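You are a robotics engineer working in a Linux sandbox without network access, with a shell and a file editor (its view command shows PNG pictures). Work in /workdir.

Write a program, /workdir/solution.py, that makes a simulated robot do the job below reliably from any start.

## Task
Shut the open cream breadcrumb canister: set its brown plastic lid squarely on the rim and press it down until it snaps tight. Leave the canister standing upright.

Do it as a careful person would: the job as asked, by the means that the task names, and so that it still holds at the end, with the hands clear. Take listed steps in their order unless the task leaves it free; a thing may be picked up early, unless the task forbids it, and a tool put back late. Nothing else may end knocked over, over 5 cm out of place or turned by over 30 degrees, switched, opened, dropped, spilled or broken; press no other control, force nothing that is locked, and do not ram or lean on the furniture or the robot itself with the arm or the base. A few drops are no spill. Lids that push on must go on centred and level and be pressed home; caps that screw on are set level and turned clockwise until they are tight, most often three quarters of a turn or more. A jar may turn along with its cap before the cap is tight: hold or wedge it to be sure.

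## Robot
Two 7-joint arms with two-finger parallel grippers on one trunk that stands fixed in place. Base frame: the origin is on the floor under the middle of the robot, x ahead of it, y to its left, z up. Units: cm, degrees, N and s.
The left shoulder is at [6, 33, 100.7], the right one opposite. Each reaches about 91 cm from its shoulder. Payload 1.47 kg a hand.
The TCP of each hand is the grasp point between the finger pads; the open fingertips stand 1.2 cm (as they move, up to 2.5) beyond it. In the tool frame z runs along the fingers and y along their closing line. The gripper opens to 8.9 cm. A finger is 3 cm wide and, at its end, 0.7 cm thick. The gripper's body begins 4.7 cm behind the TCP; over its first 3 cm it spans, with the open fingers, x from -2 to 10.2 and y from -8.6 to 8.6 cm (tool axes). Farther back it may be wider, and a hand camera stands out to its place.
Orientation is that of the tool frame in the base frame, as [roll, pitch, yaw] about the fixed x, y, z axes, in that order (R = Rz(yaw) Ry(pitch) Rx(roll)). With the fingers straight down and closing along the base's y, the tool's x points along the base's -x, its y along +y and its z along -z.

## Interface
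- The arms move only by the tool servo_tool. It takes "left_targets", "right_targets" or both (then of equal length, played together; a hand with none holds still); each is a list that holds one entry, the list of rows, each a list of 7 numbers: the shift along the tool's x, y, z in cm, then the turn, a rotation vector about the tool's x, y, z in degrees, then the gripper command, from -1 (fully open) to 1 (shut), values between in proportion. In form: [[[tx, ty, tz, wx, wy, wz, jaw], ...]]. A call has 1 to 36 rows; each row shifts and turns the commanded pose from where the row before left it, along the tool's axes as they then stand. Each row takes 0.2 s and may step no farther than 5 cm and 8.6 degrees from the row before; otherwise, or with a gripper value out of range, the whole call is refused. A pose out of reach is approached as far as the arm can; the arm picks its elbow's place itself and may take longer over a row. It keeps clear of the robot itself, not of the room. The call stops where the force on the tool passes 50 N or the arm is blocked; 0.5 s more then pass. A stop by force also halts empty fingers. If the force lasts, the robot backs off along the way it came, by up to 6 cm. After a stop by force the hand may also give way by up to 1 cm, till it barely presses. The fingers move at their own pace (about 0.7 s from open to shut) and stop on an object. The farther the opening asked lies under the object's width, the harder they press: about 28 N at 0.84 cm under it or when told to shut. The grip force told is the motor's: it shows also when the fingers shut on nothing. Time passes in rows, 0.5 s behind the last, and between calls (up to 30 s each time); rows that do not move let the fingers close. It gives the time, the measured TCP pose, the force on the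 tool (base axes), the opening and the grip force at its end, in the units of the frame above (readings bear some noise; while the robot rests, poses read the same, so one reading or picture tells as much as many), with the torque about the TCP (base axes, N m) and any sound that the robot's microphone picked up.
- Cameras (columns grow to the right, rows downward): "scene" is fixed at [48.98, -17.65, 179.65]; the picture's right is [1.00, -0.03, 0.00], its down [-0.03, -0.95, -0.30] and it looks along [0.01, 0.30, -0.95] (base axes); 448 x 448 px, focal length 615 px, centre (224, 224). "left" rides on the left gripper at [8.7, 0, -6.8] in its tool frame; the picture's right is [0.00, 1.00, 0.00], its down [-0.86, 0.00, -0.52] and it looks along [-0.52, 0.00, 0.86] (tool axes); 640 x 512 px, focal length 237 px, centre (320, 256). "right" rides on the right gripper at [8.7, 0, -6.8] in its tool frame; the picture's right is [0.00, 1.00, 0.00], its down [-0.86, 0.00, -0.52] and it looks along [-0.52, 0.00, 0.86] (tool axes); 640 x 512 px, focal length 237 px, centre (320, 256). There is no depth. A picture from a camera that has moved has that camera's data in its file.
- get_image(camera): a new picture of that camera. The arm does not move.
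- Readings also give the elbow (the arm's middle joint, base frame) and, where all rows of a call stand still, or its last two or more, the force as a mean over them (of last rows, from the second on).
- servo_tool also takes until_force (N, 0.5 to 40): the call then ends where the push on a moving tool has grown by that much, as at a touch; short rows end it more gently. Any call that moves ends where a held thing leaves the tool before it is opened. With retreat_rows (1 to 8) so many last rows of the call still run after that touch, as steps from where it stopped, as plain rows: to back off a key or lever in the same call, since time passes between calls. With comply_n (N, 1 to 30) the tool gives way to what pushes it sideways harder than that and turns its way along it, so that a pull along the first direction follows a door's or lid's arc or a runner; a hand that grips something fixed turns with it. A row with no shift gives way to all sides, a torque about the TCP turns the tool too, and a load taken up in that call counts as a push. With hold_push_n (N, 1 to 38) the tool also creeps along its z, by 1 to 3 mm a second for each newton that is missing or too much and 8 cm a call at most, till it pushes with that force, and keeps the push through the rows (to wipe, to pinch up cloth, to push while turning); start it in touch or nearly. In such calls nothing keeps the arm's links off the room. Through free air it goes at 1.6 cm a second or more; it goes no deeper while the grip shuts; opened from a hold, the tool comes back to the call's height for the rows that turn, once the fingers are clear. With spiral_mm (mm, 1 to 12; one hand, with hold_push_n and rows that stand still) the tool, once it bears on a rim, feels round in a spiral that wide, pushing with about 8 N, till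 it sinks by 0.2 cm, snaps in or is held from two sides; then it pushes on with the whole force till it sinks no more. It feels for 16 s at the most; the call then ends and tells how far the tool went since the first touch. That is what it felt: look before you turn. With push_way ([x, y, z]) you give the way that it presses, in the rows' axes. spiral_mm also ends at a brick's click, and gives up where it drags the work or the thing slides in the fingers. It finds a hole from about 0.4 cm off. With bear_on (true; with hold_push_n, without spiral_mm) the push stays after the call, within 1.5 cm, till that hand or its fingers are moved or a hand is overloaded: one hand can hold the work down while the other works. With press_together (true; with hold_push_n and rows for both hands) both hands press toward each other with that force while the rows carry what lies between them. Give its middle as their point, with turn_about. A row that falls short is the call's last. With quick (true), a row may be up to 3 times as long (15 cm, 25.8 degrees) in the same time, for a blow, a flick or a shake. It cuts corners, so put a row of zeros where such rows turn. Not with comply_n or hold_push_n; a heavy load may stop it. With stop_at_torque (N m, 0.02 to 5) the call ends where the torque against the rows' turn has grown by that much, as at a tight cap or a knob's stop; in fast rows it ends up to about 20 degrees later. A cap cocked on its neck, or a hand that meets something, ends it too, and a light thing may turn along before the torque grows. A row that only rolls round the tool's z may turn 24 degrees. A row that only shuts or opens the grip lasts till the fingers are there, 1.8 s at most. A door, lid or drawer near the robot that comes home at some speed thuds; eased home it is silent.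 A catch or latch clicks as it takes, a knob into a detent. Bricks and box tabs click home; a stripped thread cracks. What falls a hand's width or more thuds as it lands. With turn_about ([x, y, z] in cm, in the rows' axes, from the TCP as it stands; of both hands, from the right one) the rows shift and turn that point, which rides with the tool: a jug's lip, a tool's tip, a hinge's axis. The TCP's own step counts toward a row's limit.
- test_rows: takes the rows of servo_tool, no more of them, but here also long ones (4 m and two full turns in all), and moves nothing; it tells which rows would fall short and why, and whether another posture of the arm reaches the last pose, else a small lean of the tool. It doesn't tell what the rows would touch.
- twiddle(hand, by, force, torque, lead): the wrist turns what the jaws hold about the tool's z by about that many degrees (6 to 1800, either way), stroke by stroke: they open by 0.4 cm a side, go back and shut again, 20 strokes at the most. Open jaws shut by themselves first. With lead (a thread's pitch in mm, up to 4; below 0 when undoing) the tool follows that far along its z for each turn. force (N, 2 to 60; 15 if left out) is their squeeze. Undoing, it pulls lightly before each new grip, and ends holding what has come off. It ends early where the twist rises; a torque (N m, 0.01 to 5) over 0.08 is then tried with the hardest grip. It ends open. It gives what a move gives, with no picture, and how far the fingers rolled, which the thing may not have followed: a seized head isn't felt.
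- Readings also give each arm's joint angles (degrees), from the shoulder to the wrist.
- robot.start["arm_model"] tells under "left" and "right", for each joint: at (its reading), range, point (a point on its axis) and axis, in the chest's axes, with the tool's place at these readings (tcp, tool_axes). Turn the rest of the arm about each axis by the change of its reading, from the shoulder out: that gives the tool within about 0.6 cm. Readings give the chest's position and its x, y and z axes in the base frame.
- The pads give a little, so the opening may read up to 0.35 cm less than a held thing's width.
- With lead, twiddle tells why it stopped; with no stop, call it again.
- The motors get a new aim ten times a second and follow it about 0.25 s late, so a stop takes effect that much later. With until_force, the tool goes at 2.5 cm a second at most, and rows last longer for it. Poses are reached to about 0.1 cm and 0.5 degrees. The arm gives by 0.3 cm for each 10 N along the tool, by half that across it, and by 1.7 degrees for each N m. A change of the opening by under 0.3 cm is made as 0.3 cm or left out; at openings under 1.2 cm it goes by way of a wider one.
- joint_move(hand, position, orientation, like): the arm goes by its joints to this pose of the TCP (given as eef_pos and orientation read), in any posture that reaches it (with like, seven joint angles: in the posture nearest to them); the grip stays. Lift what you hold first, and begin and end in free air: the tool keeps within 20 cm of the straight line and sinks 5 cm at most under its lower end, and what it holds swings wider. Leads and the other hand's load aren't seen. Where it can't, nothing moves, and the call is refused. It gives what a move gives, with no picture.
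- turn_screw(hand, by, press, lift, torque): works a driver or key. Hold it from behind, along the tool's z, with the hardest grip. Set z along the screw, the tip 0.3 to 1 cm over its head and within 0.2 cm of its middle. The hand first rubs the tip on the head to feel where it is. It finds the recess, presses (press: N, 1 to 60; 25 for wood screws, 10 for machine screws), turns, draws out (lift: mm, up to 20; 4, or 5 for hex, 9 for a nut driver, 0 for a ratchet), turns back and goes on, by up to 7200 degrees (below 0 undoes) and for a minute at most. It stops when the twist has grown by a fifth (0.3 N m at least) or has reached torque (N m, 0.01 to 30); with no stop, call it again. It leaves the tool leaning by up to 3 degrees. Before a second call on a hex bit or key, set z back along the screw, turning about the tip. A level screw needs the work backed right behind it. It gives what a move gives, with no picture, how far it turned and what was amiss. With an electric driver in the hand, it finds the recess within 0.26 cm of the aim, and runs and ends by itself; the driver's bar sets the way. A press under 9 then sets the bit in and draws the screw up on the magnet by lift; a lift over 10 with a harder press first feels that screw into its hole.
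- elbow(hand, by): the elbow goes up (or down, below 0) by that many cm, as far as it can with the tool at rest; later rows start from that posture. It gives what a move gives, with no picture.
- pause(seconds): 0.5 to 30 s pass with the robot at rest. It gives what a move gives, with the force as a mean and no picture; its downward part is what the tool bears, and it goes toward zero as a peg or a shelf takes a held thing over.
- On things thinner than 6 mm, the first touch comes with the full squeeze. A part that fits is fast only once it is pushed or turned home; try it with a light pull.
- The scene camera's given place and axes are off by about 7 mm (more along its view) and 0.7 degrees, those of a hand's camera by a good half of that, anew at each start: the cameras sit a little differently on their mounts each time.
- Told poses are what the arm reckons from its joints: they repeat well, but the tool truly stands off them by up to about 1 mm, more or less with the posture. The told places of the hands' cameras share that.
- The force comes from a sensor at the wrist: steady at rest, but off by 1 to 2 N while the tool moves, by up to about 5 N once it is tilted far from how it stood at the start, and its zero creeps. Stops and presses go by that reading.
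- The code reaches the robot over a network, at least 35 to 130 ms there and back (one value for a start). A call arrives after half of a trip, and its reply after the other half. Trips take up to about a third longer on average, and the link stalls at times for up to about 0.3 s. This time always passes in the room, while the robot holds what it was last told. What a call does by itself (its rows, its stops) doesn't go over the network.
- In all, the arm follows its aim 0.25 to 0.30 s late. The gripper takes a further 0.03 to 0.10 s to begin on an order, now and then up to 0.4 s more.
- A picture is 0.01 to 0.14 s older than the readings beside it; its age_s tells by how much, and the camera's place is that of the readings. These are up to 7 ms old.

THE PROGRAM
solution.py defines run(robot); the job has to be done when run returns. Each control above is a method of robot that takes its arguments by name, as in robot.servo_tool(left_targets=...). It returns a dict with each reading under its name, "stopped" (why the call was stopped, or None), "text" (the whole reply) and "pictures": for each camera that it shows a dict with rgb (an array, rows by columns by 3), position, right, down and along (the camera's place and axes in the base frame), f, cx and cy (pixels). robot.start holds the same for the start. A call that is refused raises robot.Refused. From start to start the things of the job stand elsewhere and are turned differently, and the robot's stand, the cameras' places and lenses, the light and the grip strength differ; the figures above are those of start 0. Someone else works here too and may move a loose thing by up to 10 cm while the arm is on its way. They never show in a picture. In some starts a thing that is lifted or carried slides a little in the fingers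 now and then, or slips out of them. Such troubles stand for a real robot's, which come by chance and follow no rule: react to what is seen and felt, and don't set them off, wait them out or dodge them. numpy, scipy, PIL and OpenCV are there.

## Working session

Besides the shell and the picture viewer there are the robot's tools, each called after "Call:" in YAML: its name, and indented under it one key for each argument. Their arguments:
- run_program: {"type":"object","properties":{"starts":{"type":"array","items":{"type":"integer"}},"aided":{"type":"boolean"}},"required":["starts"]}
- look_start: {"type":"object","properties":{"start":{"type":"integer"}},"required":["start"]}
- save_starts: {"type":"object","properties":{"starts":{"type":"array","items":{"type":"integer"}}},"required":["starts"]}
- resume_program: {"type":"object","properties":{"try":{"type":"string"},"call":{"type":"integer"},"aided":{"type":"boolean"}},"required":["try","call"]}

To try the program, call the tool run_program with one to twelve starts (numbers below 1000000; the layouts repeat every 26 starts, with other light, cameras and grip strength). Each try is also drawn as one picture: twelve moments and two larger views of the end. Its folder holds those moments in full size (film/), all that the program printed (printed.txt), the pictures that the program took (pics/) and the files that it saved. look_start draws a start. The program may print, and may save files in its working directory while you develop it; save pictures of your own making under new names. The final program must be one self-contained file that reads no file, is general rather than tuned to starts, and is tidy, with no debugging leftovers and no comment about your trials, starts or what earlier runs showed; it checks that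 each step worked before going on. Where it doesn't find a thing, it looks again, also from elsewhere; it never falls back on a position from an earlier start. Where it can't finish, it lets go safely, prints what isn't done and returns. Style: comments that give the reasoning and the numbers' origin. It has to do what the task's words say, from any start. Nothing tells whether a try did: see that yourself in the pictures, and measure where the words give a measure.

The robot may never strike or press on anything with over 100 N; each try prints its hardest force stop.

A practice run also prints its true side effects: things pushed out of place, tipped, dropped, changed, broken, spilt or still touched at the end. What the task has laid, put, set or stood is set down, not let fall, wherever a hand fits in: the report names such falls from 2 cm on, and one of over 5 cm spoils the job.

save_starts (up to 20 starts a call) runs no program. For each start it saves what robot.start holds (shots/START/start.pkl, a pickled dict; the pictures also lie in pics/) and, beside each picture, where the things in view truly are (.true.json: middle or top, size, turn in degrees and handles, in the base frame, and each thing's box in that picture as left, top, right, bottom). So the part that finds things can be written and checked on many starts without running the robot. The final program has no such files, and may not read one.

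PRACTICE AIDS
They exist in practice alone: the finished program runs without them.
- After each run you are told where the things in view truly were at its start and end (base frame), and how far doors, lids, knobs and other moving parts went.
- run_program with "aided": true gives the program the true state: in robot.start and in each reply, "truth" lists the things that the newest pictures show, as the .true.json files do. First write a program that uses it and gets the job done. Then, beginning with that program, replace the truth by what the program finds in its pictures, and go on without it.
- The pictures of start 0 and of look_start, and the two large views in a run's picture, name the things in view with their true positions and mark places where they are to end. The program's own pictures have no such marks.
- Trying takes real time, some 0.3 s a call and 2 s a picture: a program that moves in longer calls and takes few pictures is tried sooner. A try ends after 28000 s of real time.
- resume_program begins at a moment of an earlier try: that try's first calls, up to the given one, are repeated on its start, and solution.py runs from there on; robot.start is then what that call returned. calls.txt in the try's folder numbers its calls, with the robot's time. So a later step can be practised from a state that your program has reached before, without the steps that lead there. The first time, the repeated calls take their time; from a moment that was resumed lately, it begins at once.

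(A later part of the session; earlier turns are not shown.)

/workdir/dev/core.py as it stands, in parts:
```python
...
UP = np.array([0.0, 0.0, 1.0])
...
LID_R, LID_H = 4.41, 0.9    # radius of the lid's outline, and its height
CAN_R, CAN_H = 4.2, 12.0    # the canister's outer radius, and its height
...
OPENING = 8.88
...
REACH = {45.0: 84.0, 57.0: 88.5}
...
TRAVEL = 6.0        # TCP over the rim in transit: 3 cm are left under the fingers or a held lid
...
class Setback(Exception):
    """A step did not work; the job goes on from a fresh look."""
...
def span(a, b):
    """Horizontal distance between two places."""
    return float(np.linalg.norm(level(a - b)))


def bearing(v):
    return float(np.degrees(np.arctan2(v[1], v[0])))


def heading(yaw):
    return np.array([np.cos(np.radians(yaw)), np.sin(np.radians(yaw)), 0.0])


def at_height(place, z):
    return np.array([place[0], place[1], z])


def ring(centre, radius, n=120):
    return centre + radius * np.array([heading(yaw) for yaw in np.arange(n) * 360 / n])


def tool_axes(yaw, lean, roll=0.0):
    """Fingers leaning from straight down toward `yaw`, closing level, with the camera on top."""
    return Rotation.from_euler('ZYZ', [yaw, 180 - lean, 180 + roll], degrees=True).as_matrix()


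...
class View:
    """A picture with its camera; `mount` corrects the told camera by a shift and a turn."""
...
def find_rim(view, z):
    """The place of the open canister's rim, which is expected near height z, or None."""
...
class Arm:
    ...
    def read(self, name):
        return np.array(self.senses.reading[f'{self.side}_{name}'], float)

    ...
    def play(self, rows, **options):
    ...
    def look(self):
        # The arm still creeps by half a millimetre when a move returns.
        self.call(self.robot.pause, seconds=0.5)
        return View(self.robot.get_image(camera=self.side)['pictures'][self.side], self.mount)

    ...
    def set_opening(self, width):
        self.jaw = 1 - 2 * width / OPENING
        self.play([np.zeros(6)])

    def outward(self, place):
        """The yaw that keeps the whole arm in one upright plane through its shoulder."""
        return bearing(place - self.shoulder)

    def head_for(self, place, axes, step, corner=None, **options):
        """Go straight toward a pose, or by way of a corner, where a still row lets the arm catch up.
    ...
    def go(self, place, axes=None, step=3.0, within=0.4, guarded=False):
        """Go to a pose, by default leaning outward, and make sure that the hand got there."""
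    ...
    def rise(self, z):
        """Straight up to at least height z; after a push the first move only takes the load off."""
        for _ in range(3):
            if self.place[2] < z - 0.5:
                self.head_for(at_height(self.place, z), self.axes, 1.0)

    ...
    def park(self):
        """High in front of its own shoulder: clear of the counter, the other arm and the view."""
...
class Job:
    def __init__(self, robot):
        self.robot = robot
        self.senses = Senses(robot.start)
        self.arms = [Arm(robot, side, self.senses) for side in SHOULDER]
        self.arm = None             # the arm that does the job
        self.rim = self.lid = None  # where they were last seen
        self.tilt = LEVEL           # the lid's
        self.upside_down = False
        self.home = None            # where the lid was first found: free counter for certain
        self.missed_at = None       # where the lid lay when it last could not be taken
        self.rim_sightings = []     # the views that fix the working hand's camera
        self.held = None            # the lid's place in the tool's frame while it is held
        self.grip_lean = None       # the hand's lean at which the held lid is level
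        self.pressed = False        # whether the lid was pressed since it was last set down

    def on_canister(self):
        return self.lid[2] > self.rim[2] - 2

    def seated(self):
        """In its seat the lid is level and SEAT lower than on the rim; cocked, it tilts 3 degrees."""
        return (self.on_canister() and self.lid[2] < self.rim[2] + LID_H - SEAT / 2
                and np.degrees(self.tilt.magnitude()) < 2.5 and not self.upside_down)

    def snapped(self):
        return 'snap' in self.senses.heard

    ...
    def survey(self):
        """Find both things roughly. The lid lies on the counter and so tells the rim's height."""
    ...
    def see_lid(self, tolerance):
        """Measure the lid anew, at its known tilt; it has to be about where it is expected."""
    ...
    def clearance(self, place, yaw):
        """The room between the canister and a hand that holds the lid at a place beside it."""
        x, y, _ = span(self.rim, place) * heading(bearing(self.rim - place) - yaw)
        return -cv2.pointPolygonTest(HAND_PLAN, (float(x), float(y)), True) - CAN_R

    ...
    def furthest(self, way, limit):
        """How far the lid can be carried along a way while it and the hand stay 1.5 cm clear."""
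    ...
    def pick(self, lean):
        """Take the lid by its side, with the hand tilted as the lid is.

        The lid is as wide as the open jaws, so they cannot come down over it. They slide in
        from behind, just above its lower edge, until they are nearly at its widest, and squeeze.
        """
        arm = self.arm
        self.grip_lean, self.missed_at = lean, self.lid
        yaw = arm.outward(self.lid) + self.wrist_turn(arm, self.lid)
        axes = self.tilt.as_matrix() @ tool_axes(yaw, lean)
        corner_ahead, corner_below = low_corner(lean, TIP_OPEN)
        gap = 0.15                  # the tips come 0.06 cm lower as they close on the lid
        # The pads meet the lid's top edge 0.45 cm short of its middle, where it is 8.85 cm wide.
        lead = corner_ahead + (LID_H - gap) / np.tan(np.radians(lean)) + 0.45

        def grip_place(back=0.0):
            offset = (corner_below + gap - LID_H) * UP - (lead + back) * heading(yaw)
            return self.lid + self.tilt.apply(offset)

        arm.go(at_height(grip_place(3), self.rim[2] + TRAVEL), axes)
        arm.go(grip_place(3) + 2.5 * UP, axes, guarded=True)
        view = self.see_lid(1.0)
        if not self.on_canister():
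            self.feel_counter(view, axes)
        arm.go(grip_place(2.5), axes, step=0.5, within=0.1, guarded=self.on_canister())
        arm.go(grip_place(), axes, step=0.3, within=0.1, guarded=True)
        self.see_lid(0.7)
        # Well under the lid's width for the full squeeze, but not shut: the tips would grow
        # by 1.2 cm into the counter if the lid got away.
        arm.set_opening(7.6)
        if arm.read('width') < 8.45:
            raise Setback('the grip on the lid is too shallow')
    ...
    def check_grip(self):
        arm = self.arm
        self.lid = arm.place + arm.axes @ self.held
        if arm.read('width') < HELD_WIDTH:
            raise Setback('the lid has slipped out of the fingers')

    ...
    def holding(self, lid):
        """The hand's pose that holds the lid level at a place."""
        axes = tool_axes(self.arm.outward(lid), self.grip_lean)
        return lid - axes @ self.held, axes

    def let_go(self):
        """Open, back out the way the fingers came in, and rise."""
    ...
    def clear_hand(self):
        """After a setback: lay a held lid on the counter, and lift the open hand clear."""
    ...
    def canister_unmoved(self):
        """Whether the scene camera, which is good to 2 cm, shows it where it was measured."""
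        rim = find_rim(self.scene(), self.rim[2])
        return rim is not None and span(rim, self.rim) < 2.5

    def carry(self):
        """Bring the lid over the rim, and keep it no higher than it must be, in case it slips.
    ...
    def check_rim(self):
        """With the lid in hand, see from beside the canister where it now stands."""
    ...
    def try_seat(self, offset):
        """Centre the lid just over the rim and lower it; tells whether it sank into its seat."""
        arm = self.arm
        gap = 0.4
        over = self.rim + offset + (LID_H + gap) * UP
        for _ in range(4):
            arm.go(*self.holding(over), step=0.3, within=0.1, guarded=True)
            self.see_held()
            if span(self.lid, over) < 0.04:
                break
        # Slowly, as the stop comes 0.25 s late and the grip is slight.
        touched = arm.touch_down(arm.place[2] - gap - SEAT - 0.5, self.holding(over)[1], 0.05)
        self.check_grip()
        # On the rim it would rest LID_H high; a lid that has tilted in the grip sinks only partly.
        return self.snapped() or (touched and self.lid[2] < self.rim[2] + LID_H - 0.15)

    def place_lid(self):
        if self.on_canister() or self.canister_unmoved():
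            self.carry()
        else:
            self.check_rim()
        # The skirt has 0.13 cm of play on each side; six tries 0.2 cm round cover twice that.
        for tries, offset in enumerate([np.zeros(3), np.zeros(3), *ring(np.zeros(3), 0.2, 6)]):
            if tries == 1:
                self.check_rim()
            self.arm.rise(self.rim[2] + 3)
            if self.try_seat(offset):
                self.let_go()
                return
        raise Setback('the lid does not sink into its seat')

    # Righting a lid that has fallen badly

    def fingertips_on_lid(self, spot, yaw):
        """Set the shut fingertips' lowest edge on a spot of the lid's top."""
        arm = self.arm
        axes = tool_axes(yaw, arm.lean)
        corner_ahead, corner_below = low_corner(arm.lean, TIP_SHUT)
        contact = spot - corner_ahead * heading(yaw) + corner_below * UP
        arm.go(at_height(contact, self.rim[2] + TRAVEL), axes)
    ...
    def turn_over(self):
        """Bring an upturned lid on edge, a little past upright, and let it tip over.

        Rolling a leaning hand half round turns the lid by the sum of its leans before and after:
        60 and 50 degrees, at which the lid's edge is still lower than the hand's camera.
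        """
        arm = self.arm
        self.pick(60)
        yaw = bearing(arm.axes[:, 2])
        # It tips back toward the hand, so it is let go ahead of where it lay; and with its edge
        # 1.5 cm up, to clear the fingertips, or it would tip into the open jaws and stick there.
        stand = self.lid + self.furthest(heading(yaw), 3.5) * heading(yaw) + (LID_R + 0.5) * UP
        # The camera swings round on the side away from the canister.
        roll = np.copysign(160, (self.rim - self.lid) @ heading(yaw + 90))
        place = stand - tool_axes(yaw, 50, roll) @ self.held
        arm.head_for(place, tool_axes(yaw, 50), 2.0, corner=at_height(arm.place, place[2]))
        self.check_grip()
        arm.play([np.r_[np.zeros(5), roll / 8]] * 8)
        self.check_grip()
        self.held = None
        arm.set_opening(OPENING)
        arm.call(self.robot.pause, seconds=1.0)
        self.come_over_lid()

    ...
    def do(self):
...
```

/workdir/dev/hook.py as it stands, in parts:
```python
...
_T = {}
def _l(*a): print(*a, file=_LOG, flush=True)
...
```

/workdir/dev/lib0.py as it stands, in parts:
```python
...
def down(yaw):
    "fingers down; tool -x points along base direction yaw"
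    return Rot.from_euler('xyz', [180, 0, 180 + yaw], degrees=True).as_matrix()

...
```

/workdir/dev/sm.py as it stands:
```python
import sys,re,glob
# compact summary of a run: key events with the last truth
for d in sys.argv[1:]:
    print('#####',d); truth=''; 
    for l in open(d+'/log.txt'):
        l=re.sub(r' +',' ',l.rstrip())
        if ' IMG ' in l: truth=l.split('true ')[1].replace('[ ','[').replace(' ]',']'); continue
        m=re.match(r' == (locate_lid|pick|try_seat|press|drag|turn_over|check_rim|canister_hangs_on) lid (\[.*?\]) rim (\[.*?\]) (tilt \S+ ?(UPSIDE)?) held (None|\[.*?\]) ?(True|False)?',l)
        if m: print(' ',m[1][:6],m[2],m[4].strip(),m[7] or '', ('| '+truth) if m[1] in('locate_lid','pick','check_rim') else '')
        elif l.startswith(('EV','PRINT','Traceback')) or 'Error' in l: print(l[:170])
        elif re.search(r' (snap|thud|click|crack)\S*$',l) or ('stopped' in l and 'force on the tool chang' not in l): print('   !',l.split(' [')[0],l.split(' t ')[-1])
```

View /workdir/dev/m.png

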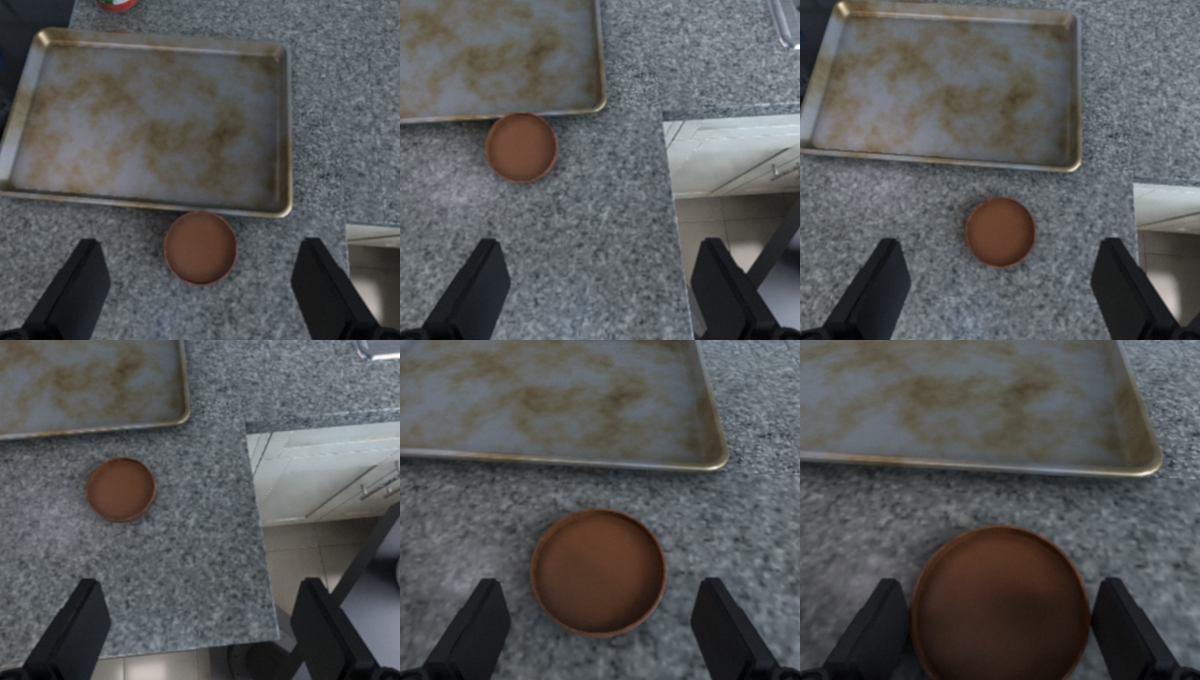

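```bash
cd /workdir && python - <<'EOF'
s=open('dev/core.py').read()
def rep(a,b):
    global s
    assert s.count(a)==1,(s.count(a),a)
    s=s.replace(a,b)
old=s[s.index("        # It tips back toward the hand, so it is let go"):s.index("        self.held = None\n        arm.set_opening(OPENING)\n        arm.call")]
new='''        # It tips back toward the hand, so it is let go ahead of where it lay; and with its edge
        # 1.5 cm up, to clear the fingertips, or it would tip into the open jaws and stick there.
        stand = self.lid + self.furthest(heading(yaw), 3) * heading(yaw) + (LID_R + 0.5) * UP
        # The camera swings round on the side away from the canister.
        roll = np.copysign(160, (self.rim - self.lid) @ heading(yaw + 90))
        axes = tool_axes(yaw, 50, roll)
        place = stand - axes @ self.held
        arm.head_for(place + 1.5 * UP, tool_axes(yaw, 50), 2.0,
                     corner=at_height(arm.place, place[2] + 1.5))
        self.check_grip()
        arm.play([np.r_[np.zeros(5), roll / 12]] * 12)
        self.check_grip()
        arm.go(place, axes)
'''
s=s.replace(old,new)
rep('''        arm.go(grip_place(3) + 2.5 * UP, axes, guarded=True)
''','''        # The canister tips at half a newton, which no guard would feel: look before going down.
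        rim = find_rim(arm.look(), self.rim[2])
        if rim is not None and span(rim, self.rim) > 1.5 and not self.on_canister():
            raise Setback('the canister has been moved')
        arm.go(grip_place(3) + 2.5 * UP, axes, guarded=True)
''')
rep('''        self.grip_lean, self.missed_at = lean, self.lid
''','''        self.grip_lean = lean
''')
rep('''        view = self.see_lid(1.0)
''','''        view = self.see_lid(1.0)
        self.missed_at = self.lid
''')
open('dev/core.py','w').write(s)
EOF
cat > dev/x10.py <<'EOF'
# inject: lid set down close to the canister (low release), then a wrong belief about the canister
def _run(robot):
    J = Job(robot); J.survey()
    seed = int(abs(J.lid[0] * 1000)); rng = np.random.default_rng(seed)
    todo = [('drop', a) for a in (0, 50, -50)] + [('move', r) for r in (1.2, 3.2, 9.5)]
    real_place = J.place_lid
    def bad_place():
        kind, v = todo.pop(0); A = J.arm
        if kind == 'drop':
            spot = J.rim + 9.6 * heading(bearing(J.home - J.rim) + v)
            for z in np.arange(3, 15, 1.0):
                if J.clearance(spot, A.outward(spot)) > 0.8 or z >= 11: break
            A.rise(J.rim[2] + 4); A.go(*J.holding(spot + 2.5 * UP)); A.go(*J.holding(at_height(spot, J.rim[2] - CAN_H + z)))
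            _l('EV drop', v, z, spot); J.held = None; A.set_opening(OPENING); A.rise(J.rim[2] + TRAVEL); J.lid = at_height(spot, J.home[2])
        else:
            J.rim = J.rim + v * heading(rng.uniform(0, 360)); _l('EV move', v, J.rim)
            if todo:
                real_let_go = J.let_go
                def back():
                    J.let_go = real_let_go; _l('EV seated', J.lid, _T['lid']); J.clear_hand()
                J.let_go = back
            real_place()
        if not todo: J.place_lid = real_place
    J.place_lid = bad_place
    J.survey = lambda: None
    try: J.do(); _l('EV done', _T)
    except GiveUp as e: _l('EV giveup', e)
    J.clear_hand(); J.arm.park()
EOF
cat dev/core.py dev/hook.py dev/x10.py > solution.py
```

```text
(no output)
```

Call:
run_program:
  starts: [4,8,9,10]
  aided: true

```text
start 4: the program ran to its end; ended at 241 s after 155 calls; force stops 0; side effects: crumb can/cap on the floor; picture: runs/025_start4/film.png
truly, at the start (base frame, cm): breadcrumb canister middle [73.2, 24.1, 96.0], turned 24.0 degrees; breadcrumb canister lid middle [52.3, -7.1, 90.4], turned -135.0 degrees; top right drawer unit drawer middle [60.7, -11.2, 78.1], slid to 0.0 (shut 0.0, open 47.5)
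truly, at the end (base frame, cm): breadcrumb canister middle [73.0, 24.5, 96.0], turned 25.0 degrees
truly, parts that move: top right drawer unit drawer slides from 0 (shut) to 475 (open) mm: 0 at the start, 0 to 0 on the way, 0 at the end; second right drawer unit drawer slides from 0 (shut) to 475 (open) mm: 0 at the start, 0 to 0 on the way, 0 at the end; third right drawer unit drawer slides from 0 (shut) to 475 (open) mm: 0 at the start, 0 to 0 on the way, 0 at the end; right base cupboard door turns from 0 (shut) to 108 (open) degrees: 0 at the start, 0 to 0 on the way, 0 at the end

start 8: the program ran to its end; ended at 534 s after 325 calls; force stops 0; side effects: none; picture: runs/025_start8/film.png
truly, at the start (base frame, cm): breadcrumb canister middle [63.8, 6.7, 96.0], turned -6.0 degrees; breadcrumb canister lid middle [52.3, -14.1, 90.4], turned -135.0 degrees
truly, at the end (base frame, cm): breadcrumb canister middle [63.8, 6.7, 96.0], turned -6.0 degrees
truly, parts that move: top right drawer unit drawer slides from 0 (shut) to 475 (open) mm: 0 at the start, 0 to 0 on the way, 0 at the end; second right drawer unit drawer slides from 0 (shut) to 475 (open) mm: 0 at the start, 0 to 0 on the way, 0 at the end; third right drawer unit drawer slides from 0 (shut) to 475 (open) mm: 0 at the start, 0 to 0 on the way, 0 at the end

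start 9: the program ran to its end; ended at 500 s after 296 calls; force stops 0; side effects: none; picture: runs/025_start9/film.png
truly, at the start (base frame, cm): breadcrumb canister middle [71.5, 26.4, 96.0], turned -1.0 degrees; breadcrumb canister lid middle [48.8, -3.5, 90.4], turned -135.0 degrees
truly, at the end (base frame, cm): breadcrumb canister middle [71.4, 26.8, 96.0], turned -1.0 degrees; breadcrumb canister lid middle [71.4, 26.8, 101.9], turned -150.0 degrees
truly, parts that move: top right drawer unit drawer slides from 0 (shut) to 475 (open) mm: 0 at the start, 0 to 0 on the way, 0 at the end; second right drawer unit drawer slides from 0 (shut) to 475 (open) mm: 0 at the start, 0 to 0 on the way, 0 at the end; third right drawer unit drawer slides from 0 (shut) to 475 (open) mm: 0 at the start, 0 to 0 on the way, 0 at the end; right base cupboard door turns from 0 (shut) to 108 (open) degrees: 0 at the start, 0 to 0 on the way, 0 at the end

start 10: the program ran to its end; ended at 532 s after 319 calls; force stops 0; side effects: none; picture: runs/025_start10/film.png
truly, at the start (base frame, cm): breadcrumb canister middle [72.7, 21.1, 96.0], turned -165.0 degrees; breadcrumb canister lid middle [52.3, 0.0, 90.4], turned -135.0 degrees
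truly, at the end (base frame, cm): breadcrumb canister middle [72.7, 21.3, 96.0], turned -166.0 degrees
truly, parts that move: top right drawer unit drawer slides from 0 (shut) to 475 (open) mm: 0 at the start, 0 to 0 on the way, 0 at the end; second right drawer unit drawer slides from 0 (shut) to 475 (open) mm: 0 at the start, 0 to 0 on the way, 0 at the end; third right drawer unit drawer slides from 0 (shut) to 475 (open) mm: 0 at the start, 0 to 0 on the way, 0 at the end
```

```bash
cd /workdir && python dev/sm.py runs/025_start* | grep -v -E "^  (press)" | sed -E 's/ tilt 0.0//; s/ 102\. 0\.\]/]/' | cut -c1-140
```

```text
##### runs/025_start10
  locate [52.23 -0.22 91.17]  | lid [52.3 0. 90.9 0.] rim [72.7 21.1]
  pick [52.24 -0.13 90.8 ]  | lid [52.3 -0.1 90.9 0.] rim [72.7 21.1]
EV drop 0 11.0 [ 65.82 14.2 102.02]
   ! 44 servo l n1 76.6 thud
  locate [65.87 14.78 90.9 ]  | lid [65.9 14.8 90.9 0.] rim [72.7 21.1]
  pick [66.05 14.76 90.81]  | lid [66.1 14.8 91. 0.] rim [72.7 21.1]
EV drop 50 11.0 [ 73.46 11.41 101.98]
  locate [73.72 10.79 90.86]  | lid [73.8 10.9 90.9 0.] rim [72.6 21.3]
  drag [68.34 8.14 90.86]  
  locate [69.41 8.48 90.8 ]  | lid [69.5 8.6 90.9 0.] rim [72.6 21.3]
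  pick [69.49 8.45 90.79]  | lid [69.5 8.5 91. 0.] rim [72.6 21.3]
EV drop -50 3.0 [ 63.02 21.95 102.01]
  locate [63.04 22.12 90.89]  | lid [63.1 22.2 90.9 0.] rim [72.6 21.3]
  pick [63.14 22.12 90.77]  | lid [63.2 22.2 91. 0.] rim [72.6 21.3]
EV move 1.2 [ 72.1 22.23 101.99]
  try_se [ 72.16 22.19 102.75] False 
  check_ [ 65.04 13.17 105.14]  | lid [65.1 13.3 105.4 0.] rim [72.6 21.3]
  try_se [ 72.59 21.19 102.28] True 
EV seated [ 72.59 21.19 102.28] [ 72.6 21.3 102.5 0. ]
  locate [51.5 -0.25 90.82]  | lid [51.6 -0.2 90.9 0.] rim [72.6 21.3]
  pick [51.56 -0.29 90.8 ]  | lid [51.6 -0.2 91. 0.] rim [72.6 21.3]
EV move 3.2 [ 69.99 19.3 102.01]
  check_ [ 65. 13.13 105.24]  | lid [65. 13.2 105.4 0.] rim [72.6 21.3]
  try_se [ 72.58 21.17 102.31] True 
EV seated [ 72.58 21.17 102.31] [ 72.6 21.3 102.5 0. ]
  locate [51.44 -0.23 90.85]  | lid [51.5 -0.2 90.9 0.] rim [72.6 21.3]
  pick [51.57 -0.37 90.79]  | lid [51.6 -0.3 91. 0.] rim [72.6 21.3]
EV move 9.5 [ 82.03 21. 102.01]
  check_ [ 64.88 13.13 105.21]  | lid [64.9 13.2 105.4 1.] rim [72.6 21.3]
  try_se [ 72.57 21.24 102.31] True 
  locate [ 72.54 21.17 102.33] tilt 1.2  | lid [72.6 21.3 102.5 0.] rim [72.6 21.3]
   ! 307 press servo l n6 {'hold_pu': 25} 517.0 snap
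  locate [ 72.61 21.18 102.2 ] tilt 1.0  | lid [72.7 21.3 102.4 0.] rim [72.7 21.3]
EV done {'rim': array([ 72.7, 21.3, 102. , 0. ]), 'lid': array([ 72.7, 21.3, 102.4, 0. ])}
##### runs/025_start4
  locate [52.17 -6.54 90.46]  | lid [52.3 -7.1 90.9 0.] rim [73.2 24.1]
  pick [52.36 -7.09 90.79]  | lid [52.3 -7.1 91. 0.] rim [73.2 24.1]
EV drop 0 11.0 [ 68.09 15.94 102. ]
  locate [67.46 17.37 90.83]  | lid [67.5 17.3 90.9 0.] rim [73.2 24.1]
  pick [67.56 17.36 90.8 ]  | lid [67.5 17.3 91. 0.] rim [73.2 24.1]
EV drop 50 11.0 [ 76.18 14.97 101.99]
  locate [76.39 15.2 90.8 ]  | lid [76.4 15.2 90.9 0.] rim [73. 24.5]
  drag [72.15 10.95 90.8 ]  
  locate [73.08 11.74 90.82]  | lid [73.1 11.7 90.9 0.] rim [73. 24.5]
  pick [73.31 11.75 90.82]  | lid [73.3 11.7 91. 0.] rim [73. 24.5]
EV drop -50 3.0 [ 63.48 23.07 102.02]
   ! 130 servo l n1 210.3 thud, thud
EV giveup the lid is no longer to be found
##### runs/025_start8
  locate [ 52.37 -14.33 90.64]  | lid [52.3 -14.1 90.9 0.] rim [63.8 6.7]
  pick [ 52.33 -14.19 90.87]  | lid [52.4 -14.2 91. 0.] rim [63.8 6.7]
EV drop 0 11.0 [ 59.21 -1.8 102.04]
  locate [58.43 -1.41 90.72]  | lid [58.3 -1.5 90.9 0.] rim [63.8 6.7]
  pick [58.63 -1.42 90.7 ]  | lid [58.6 -1.4 91. 0.] rim [63.8 6.7]
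EV drop 50 11.0 [ 67.4 -2.21 101.93]
  locate [67.8 -1.41 90.69]  | lid [67.7 -1.4 90.9 0.] rim [63.8 6.7]
  drag [63.27 -5.35 90.69]  
  locate [64.57 -4.43 90.77]  | lid [64.5 -4.4 90.9 0.] rim [63.8 6.7]
  pick [64.61 -4.51 90.72]  | lid [64.6 -4.5 91. 0.] rim [63.8 6.7]
EV drop -50 3.0 [ 54.41 4.71 101.95]
  locate [54.5 4.8 90.79]  | lid [54.5 4.8 90.9 0.] rim [63.8 6.7]
  pick [54.67 4.71 90.78]  | lid [54.6 4.8 91. 1.] rim [63.8 6.7]
EV move 1.2 [ 63.67 5.48 101.95]
  try_se [ 63.7 5.48 102.74] False 
  check_ [ 58.78 -3.17 105.24]  | lid [58.7 -3.1 105.5 1.] rim [63.8 6.7]
  try_se [ 63.84 6.7 102.29] True 
EV seated [ 63.84 6.7 102.29] [ 63.8 6.7 102.5 1. ]
  locate [ 52.14 -14.73 90.85]  | lid [52. -14.7 90.9 0.] rim [63.8 6.7]
  pick [ 52.21 -14.82 90.79]  | lid [52.1 -14.8 91. 0.] rim [63.8 6.7]
EV move 3.2 [ 64.78 3.66 101.97]
  check_ [ 58.78 -3.04 105.17]  | lid [58.7 -3. 105.4 0.] rim [63.8 6.7]
  try_se [ 63.83 6.7 102.27] True 
EV seated [ 63.83 6.7 102.27] [ 63.8 6.7 102.5 0. ]
  locate [ 52.3 -14.75 90.84]  | lid [52.2 -14.8 90.9 0.] rim [63.8 6.7]
  pick [ 52.31 -14.88 90.73]  | lid [52.2 -14.9 91. 0.] rim [63.8 6.7]
EV move 9.5 [ 72.11 2.01 101.96]
  check_ [ 58.81 -3.11 105.09]  | lid [58.7 -3.1 105.3 0.] rim [63.8 6.7]
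  try_se [ 63.85 6.73 102.27] True 
  locate [ 63.89 6.76 102.31] tilt 0.7  | lid [63.7 6.7 102.5 0.] rim [63.8 6.7]
   ! 313 press servo r n6 {'hold_pu': 25} 517.8 snap
  locate [ 63.9 6.77 102.2 ] tilt 0.8  | lid [63.8 6.7 102.4 0.] rim [63.8 6.7]
EV done {'rim': array([ 63.8, 6.7, 102. , 0. ]), 'lid': array([ 63.8, 6.7, 102.4, 0. ])}
##### runs/025_start9
  locate [48.76 -3.69 90.98]  | lid [48.8 -3.5 90.9 0.] rim [71.5 26.4]
  pick [48.78 -3.53 90.85]  | lid [48.8 -3.5 91. 0.] rim [71.5 26.4]
EV drop 0 11.0 [ 65.97 18.48 102.02]
   ! 44 servo l n1 78.2 thud
  locate [65.81 19.21 90.92]  | lid [65.9 19.2 90.9 0.] rim [71.5 26.4]
  pick [65.87 19.24 90.82]  | lid [65.9 19.2 91. 0.] rim [71.5 26.4]
EV drop 50 11.0 [ 74. 17.16 101.96]
  locate [73.37 17.37 90.84]  | lid [73.4 17.3 90.9 0.] rim [71.4 26.8]
  drag [69.02 13.24 90.84]  
  locate [69.97 14.37 90.82]  | lid [70. 14.3 90.9 0.] rim [71.4 26.8]
  pick [70.01 14.36 90.83]  | lid [70. 14.3 91. 0.] rim [71.4 26.8]
EV drop -50 3.0 [ 61.72 25.83 102.02]
  locate [61.74 26.04 90.8 ]  | lid [61.8 26. 90.9 0.] rim [71.4 26.8]
  pick [61.85 26.01 90.84]  | lid [61.9 26. 91. 1.] rim [71.4 26.8]
EV move 1.2 [ 70.22 27.43 101.99]
  try_se [ 70.13 27.29 102.74] True 
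EV seated [ 70.13 27.29 102.74] [ 70.2 27.3 102.9 1. ]
  locate [49.76 -4.86 90.88]  | lid [49.8 -4.9 90.9 0.] rim [71.4 26.8]
  pick [49.77 -4.98 90.83]  | lid [49.8 -5. 91. 0.] rim [71.4 26.8]
EV move 3.2 [ 68.49 28.39 102. ]
  check_ [ 65.23 17.57 105.19]  | lid [65.3 17.6 105.4 0.] rim [71.4 26.8]
  try_se [ 71.32 26.88 102.34] True 
EV seated [ 71.32 26.88 102.34] [ 71.3 26.9 102.5 0. ]
  locate [51.33 -3.18 90.86]  | lid [51.4 -3.2 90.9 0.] rim [71.4 26.8]
  pick [51.38 -3.23 90.88]  | lid [51.4 -3.2 91. 0.] rim [71.4 26.8]
EV move 9.5 [ 75.97 18.59 102. ]
  check_ [ 65.19 17.45 105.13]  | lid [65.2 17.4 105.3 0.] rim [71.4 26.8]
  try_se [ 71.29 26.82 102.31] True 
  locate [ 71.28 26.81 102.36] tilt 0.3  | lid [71.3 26.8 102.5 0.] rim [71.4 26.8]
   ! 284 press servo l n6 {'hold_pu': 25} 485.1 snap
  locate [ 71.35 26.84 102.21] tilt 0.4  | lid [71.4 26.8 102.4 0.] rim [71.4 26.8]
EV done {'rim': array([ 71.4, 26.8, 102. , 0. ]), 'lid': array([ 71.4, 26.8, 102.4, 0. ])}
```

```bash
cd /workdir && python - <<'EOF'
s=open('dev/core.py').read()
def rep(a,b):
    global s
    assert s.count(a)==1,(s.count(a),a)
    s=s.replace(a,b)
rep("""# On the rim it would rest LID_H high; a lid that has tilted in the grip sinks only partly.
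        return self.snapped() or (touched and self.lid[2] < self.rim[2] + LID_H - 0.15)""","return self.snapped() or (touched and self.seated())")
old=s[s.index("    def place_lid(self):"):s.index("    # Righting a lid")]
new='''    def place_lid(self):
        """Set the held lid into its seat. Where that fails or has failed, the rim is seen anew."""
        centred = np.zeros(3)
        straight_on = not self.set_on_before and (self.on_canister() or self.canister_unmoved())
        if straight_on:
            self.carry()
        if not (straight_on and self.try_seat(centred)):
            self.check_rim()
            # The skirt has 0.13 cm of play on each side; six tries 0.2 cm round cover twice that.
            if not any(self.try_seat(offset) for offset in [centred, *ring(centred, 0.2, 6)]):
                raise Setback('the lid does not sink into its seat')
        self.set_on_before = True
        self.let_go()

'''
s=s.replace(old,new)
rep('''        gap = 0.4
        over =''','''        arm.rise(self.rim[2] + 3)
        gap = 0.4
        over =''')
rep('''        self.pressed = False        # whether''','''        self.set_on_before = False  # whether the lid was ever let go as seated
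        self.pressed = False        # whether''')
open('dev/core.py','w').write(s)
EOF
cat > dev/x11.py <<'EOF'
# inject: far lean, blank start pictures, a deaf microphone
def _run(robot):
    x = robot.start['left_eef_pos'][0]
    J = Job(robot); J.survey(); mode = MODES[int(round(J.lid[1] / 3.5))] if False else None
    key = min(MODES, key=lambda y: abs(y - J.lid[1])); mode = MODES[key]; _l('EV mode', mode)
    J = Job(robot)
    if 'lean' in mode: REACH[45.0] = 50
    if 'blank' in mode:
        for p in robot.start['pictures'].values(): p['rgb'] = p['rgb'] * 0 + 100
    if 'noscene' in mode:
        def scene(): 
            p = robot.get_image(camera='scene')['pictures']['scene']; p['rgb'] = p['rgb'] * 0 + 100; return View(p)
        J.scene = scene
    if 'deaf' in mode: J.snapped = lambda: False
    if 'weak' in mode:
        real = J.press
        def fake(): J.press = real; J.pressed = True
        J.press = fake
    try: J.do(); _l('EV done', _T)
    except GiveUp as e: _l('EV giveup', e)
    J.clear_hand(); J.arm.park()
MODES = {-7.1: 'lean deaf', -14.1: 'blank noscene', -3.5: 'blank weak', 0.0: 'lean noscene'}
EOF
cat dev/core.py dev/hook.py dev/x11.py > solution.py
```

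```text
(no output)
```

Call:
run_program:
  starts: [4,8,9,10]
  aided: true

```text
start 4: the program ran to its end; ended at 167 s after 105 calls; force stops 0; side effects: none; picture: runs/026_start4/film.png
truly, at the start (base frame, cm): breadcrumb canister middle [73.2, 24.1, 96.0], turned 24.0 degrees; breadcrumb canister lid middle [52.3, -7.1, 90.4], turned -135.0 degrees; top right drawer unit drawer middle [60.7, -11.2, 78.1], slid to 0.0 (shut 0.0, open 47.5)
truly, at the end (base frame, cm): breadcrumb canister middle [73.4, 24.0, 96.0], turned 24.0 degrees
truly, parts that move: top right drawer unit drawer slides from 0 (shut) to 475 (open) mm: 0 at the start, 0 to 0 on the way, 0 at the end; second right drawer unit drawer slides from 0 (shut) to 475 (open) mm: 0 at the start, 0 to 0 on the way, 0 at the end; third right drawer unit drawer slides from 0 (shut) to 475 (open) mm: 0 at the start, 0 to 0 on the way, 0 at the end

start 8: the program ran to its end; ended at 139 s after 84 calls; force stops 0; side effects: none; picture: runs/026_start8/film.png
truly, at the start (base frame, cm): breadcrumb canister middle [63.8, 6.7, 96.0], turned -6.0 degrees; breadcrumb canister lid middle [52.3, -14.1, 90.4], turned -135.0 degrees
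truly, at the end (base frame, cm): breadcrumb canister middle [63.8, 6.6, 96.0], turned -6.0 degrees
truly, parts that move: top right drawer unit drawer slides from 0 (shut) to 475 (open) mm: 0 at the start, 0 to 0 on the way, 0 at the end; second right drawer unit drawer slides from 0 (shut) to 475 (open) mm: 0 at the start, 0 to 0 on the way, 0 at the end; third right drawer unit drawer slides from 0 (shut) to 475 (open) mm: 0 at the start, 0 to 0 on the way, 0 at the end

start 9: the program ran to its end; ended at 212 s after 132 calls; force stops 0; side effects: none; picture: runs/026_start9/film.png
truly, at the start (base frame, cm): breadcrumb canister middle [71.5, 26.4, 96.0], turned -1.0 degrees; breadcrumb canister lid middle [48.8, -3.5, 90.4], turned -135.0 degrees
truly, at the end (base frame, cm): breadcrumb canister middle [71.5, 26.4, 96.0], turned -1.0 degrees; breadcrumb canister lid middle [71.5, 26.4, 101.9], turned -99.0 degrees
truly, parts that move: top right drawer unit drawer slides from 0 (shut) to 475 (open) mm: 0 at the start, 0 to 0 on the way, 0 at the end; second right drawer unit drawer slides from 0 (shut) to 475 (open) mm: 0 at the start, 0 to 0 on the way, 0 at the end; third right drawer unit drawer slides from 0 (shut) to 475 (open) mm: 0 at the start, 0 to 0 on the way, 0 at the end

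start 10: the program ran to its end; ended at 141 s after 85 calls; force stops 0; side effects: none; picture: runs/026_start10/film.png
truly, at the start (base frame, cm): breadcrumb canister middle [72.7, 21.1, 96.0], turned -165.0 degrees; breadcrumb canister lid middle [52.3, 0.0, 90.4], turned -135.0 degrees
truly, at the end (base frame, cm): breadcrumb canister middle [72.8, 21.1, 96.0], turned -165.0 degrees
truly, parts that move: top right drawer unit drawer slides from 0 (shut) to 475 (open) mm: 0 at the start, 0 to 0 on the way, 0 at the end; second right drawer unit drawer slides from 0 (shut) to 475 (open) mm: 0 at the start, 0 to 0 on the way, 0 at the end; third right drawer unit drawer slides from 0 (shut) to 475 (open) mm: 0 at the start, 0 to 0 on the way, 0 at the end
```

```bash
cd /workdir && python dev/sm.py runs/026_start* | sed -E 's/ tilt 0.0//; s/ 102\. 0\.\]/]/' | cut -c1-140; grep -E "survey|first_views" runs/026_start8/log.txt | sed -E 's/ +/ /g' | cut -c1-170
```

```text
##### runs/026_start10
EV mode lean noscene
  locate [52.13 -0.21 91.18]  | lid [52.3 0. 90.9 0.] rim [72.7 21.1]
  pick [52.28 -0.2 90.81]  | lid [52.4 -0.1 91. 0.] rim [72.7 21.1]
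  check_ [ 65.2 13. 105.25]  | lid [65.2 13.1 105.4 0.] rim [72.7 21.1]
  try_se [ 72.76 20.98 102.31] True 
   ! 60 place_lid/let_go servo l n1 102.1 snap
  locate [ 72.75 21.01 102.32] tilt 0.3  | lid [72.8 21.1 102.5 0.] rim [72.7 21.1]
  press [ 72.75 21.01 102.32] tilt 0.3  
  locate [ 72.79 20.99 102.32] tilt 0.6  | lid [72.8 21.1 102.5 0.] rim [72.8 21.1]
EV done {'rim': array([ 72.8, 21.1, 102. , 0. ]), 'lid': array([ 72.8, 21.1, 102.5, 0. ])}
##### runs/026_start4
EV mode lean deaf
  locate [52.24 -6.62 90.4 ]  | lid [52.3 -7.1 90.9 0.] rim [73.2 24.1]
  pick [52.39 -7.03 90.82]  | lid [52.4 -7.1 91. 0.] rim [73.2 24.1]
  try_se [ 73.21 24.07 102.28] True 
  locate [ 73.19 24.09 102.34] tilt 0.1  | lid [73.2 24.1 102.5 0.] rim [73.2 24.1]
   ! 72 press servo l n6 {'hold_pu': 25} 120.6 snap
  press [ 73.19 24.09 102.34] tilt 0.1  
  locate [ 73.29 24.07 102.2 ] tilt 0.5  | lid [73.3 24.1 102.4 0.] rim [73.3 24.1]
  pick [ 73.34 24.08 102.21]  | lid [73.3 24. 102.4 0.] rim [73.3 24.]
  canist [ 73.34 24.08 102.21] True 
EV done {'rim': array([ 73.4, 24. , 102. , 0. ]), 'lid': array([ 73.4, 24. , 102.4, 0. ])}
##### runs/026_start8
EV mode blank noscene
  locate [ 52.36 -14.33 90.65]  | lid [52.3 -14.1 90.9 0.] rim [63.8 6.7]
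  pick [ 52.34 -14.2 90.83]  | lid [52.3 -14.2 91. 0.] rim [63.8 6.7]
  check_ [ 55.39 -0.75 105.12]  | lid [55.4 -0.8 105.3 0.] rim [63.8 6.7]
  try_se [ 63.7 6.68 102.29] True 
  locate [ 63.68 6.71 102.35] tilt 0.2  | lid [63.7 6.7 102.5 0.] rim [63.8 6.7]
   ! 72 press servo l n6 {'hold_pu': 25} 124.0 snap
  press [ 63.68 6.71 102.35] tilt 0.2  
  locate [ 63.77 6.67 102.22] tilt 0.5  | lid [63.8 6.6 102.4 0.] rim [63.8 6.6]
EV done {'rim': array([ 63.8, 6.6, 102. , 0. ]), 'lid': array([ 63.8, 6.6, 102.4, 0. ])}
##### runs/026_start9
EV mode blank weak
  locate [48.77 -3.71 91. ]  | lid [48.8 -3.5 90.9 0.] rim [71.5 26.4]
  pick [48.83 -3.58 90.84]  | lid [48.9 -3.6 91. 0.] rim [71.5 26.4]
  try_se [ 71.41 26.35 102.31] True 
  locate [ 71.39 26.37 102.34] tilt 0.3  | lid [71.5 26.3 102.5 0.] rim [71.5 26.4]
  locate [ 71.42 26.34 102.36] tilt 0.8  | lid [71.5 26.3 102.5 0.] rim [71.5 26.4]
  pick [ 71.48 26.29 102.34]  | lid [71.5 26.3 102.5 0.] rim [71.5 26.4]
  canist [ 71.48 26.29 102.34] False 
  check_ [ 65.15 17.17 105.15]  | lid [65.2 17.2 105.3 0.] rim [71.5 26.4]
  try_se [ 71.47 26.33 102.36] True 
  locate [ 71.43 26.36 102.34] tilt 0.4  | lid [71.5 26.4 102.5 0.] rim [71.5 26.4]
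   ! 120 press servo l n6 {'hold_pu': 25} 196.7 snap
  press [ 71.43 26.36 102.34] tilt 0.4  
  locate [ 71.45 26.38 102.24] tilt 0.2  | lid [71.5 26.4 102.4 0.] rim [71.5 26.4]
EV done {'rim': array([ 71.5, 26.4, 102. , 0. ]), 'lid': array([ 71.5, 26.4, 102.4, 0. ])}
 == survey lid [ 52.23 -14.93 92.27] rim [ 63.8 6.19 104.08] tilt 0.0 held None None 
1 survey/first_views servo l n9 [ 34.97 40.02 123.74] [ 179.8 0. -144.9] F [-0.1 -0.6 -0.2] w 8.89 q [23, -28, -22, 94, -11, 111, -145] t 8.0 
2 survey/first_views servo r n9 [ 34.95 -39.92 123.74] [-179.8 -0.1 145.2] F [-0.2 -0.1 0.1] w 8.89 q [53, -36, -34, 93, -22, 116, -131] t 10.4 
3 survey/first_views IMG scene true lid [ 52.3 -14.1 90.9 0. ] rim [ 63.8 6.7 102. 0. ]
4 survey/first_views joint l [ 58.03 33.08 123.73] [180. -45.2 0.1] F [-1.1 0.3 -0.8] w 8.89 q [0, -21, 0, 114, 0, 42, 0] t 14.2 
6 survey/first_views IMG left true lid [ 52.3 -14.1 90.9 0. ] rim [ 63.8 6.7 102. 0. ]
 == survey lid [ 52.24 -14.96 90.16] rim [ 63.84 6.6 101.83] tilt 0.0 held None None 
```

```bash
cd /workdir && cp dev/core.py dev/core_v2.py && cat dev/core.py dev/hook.py > solution.py
```

```text
(no output)
```

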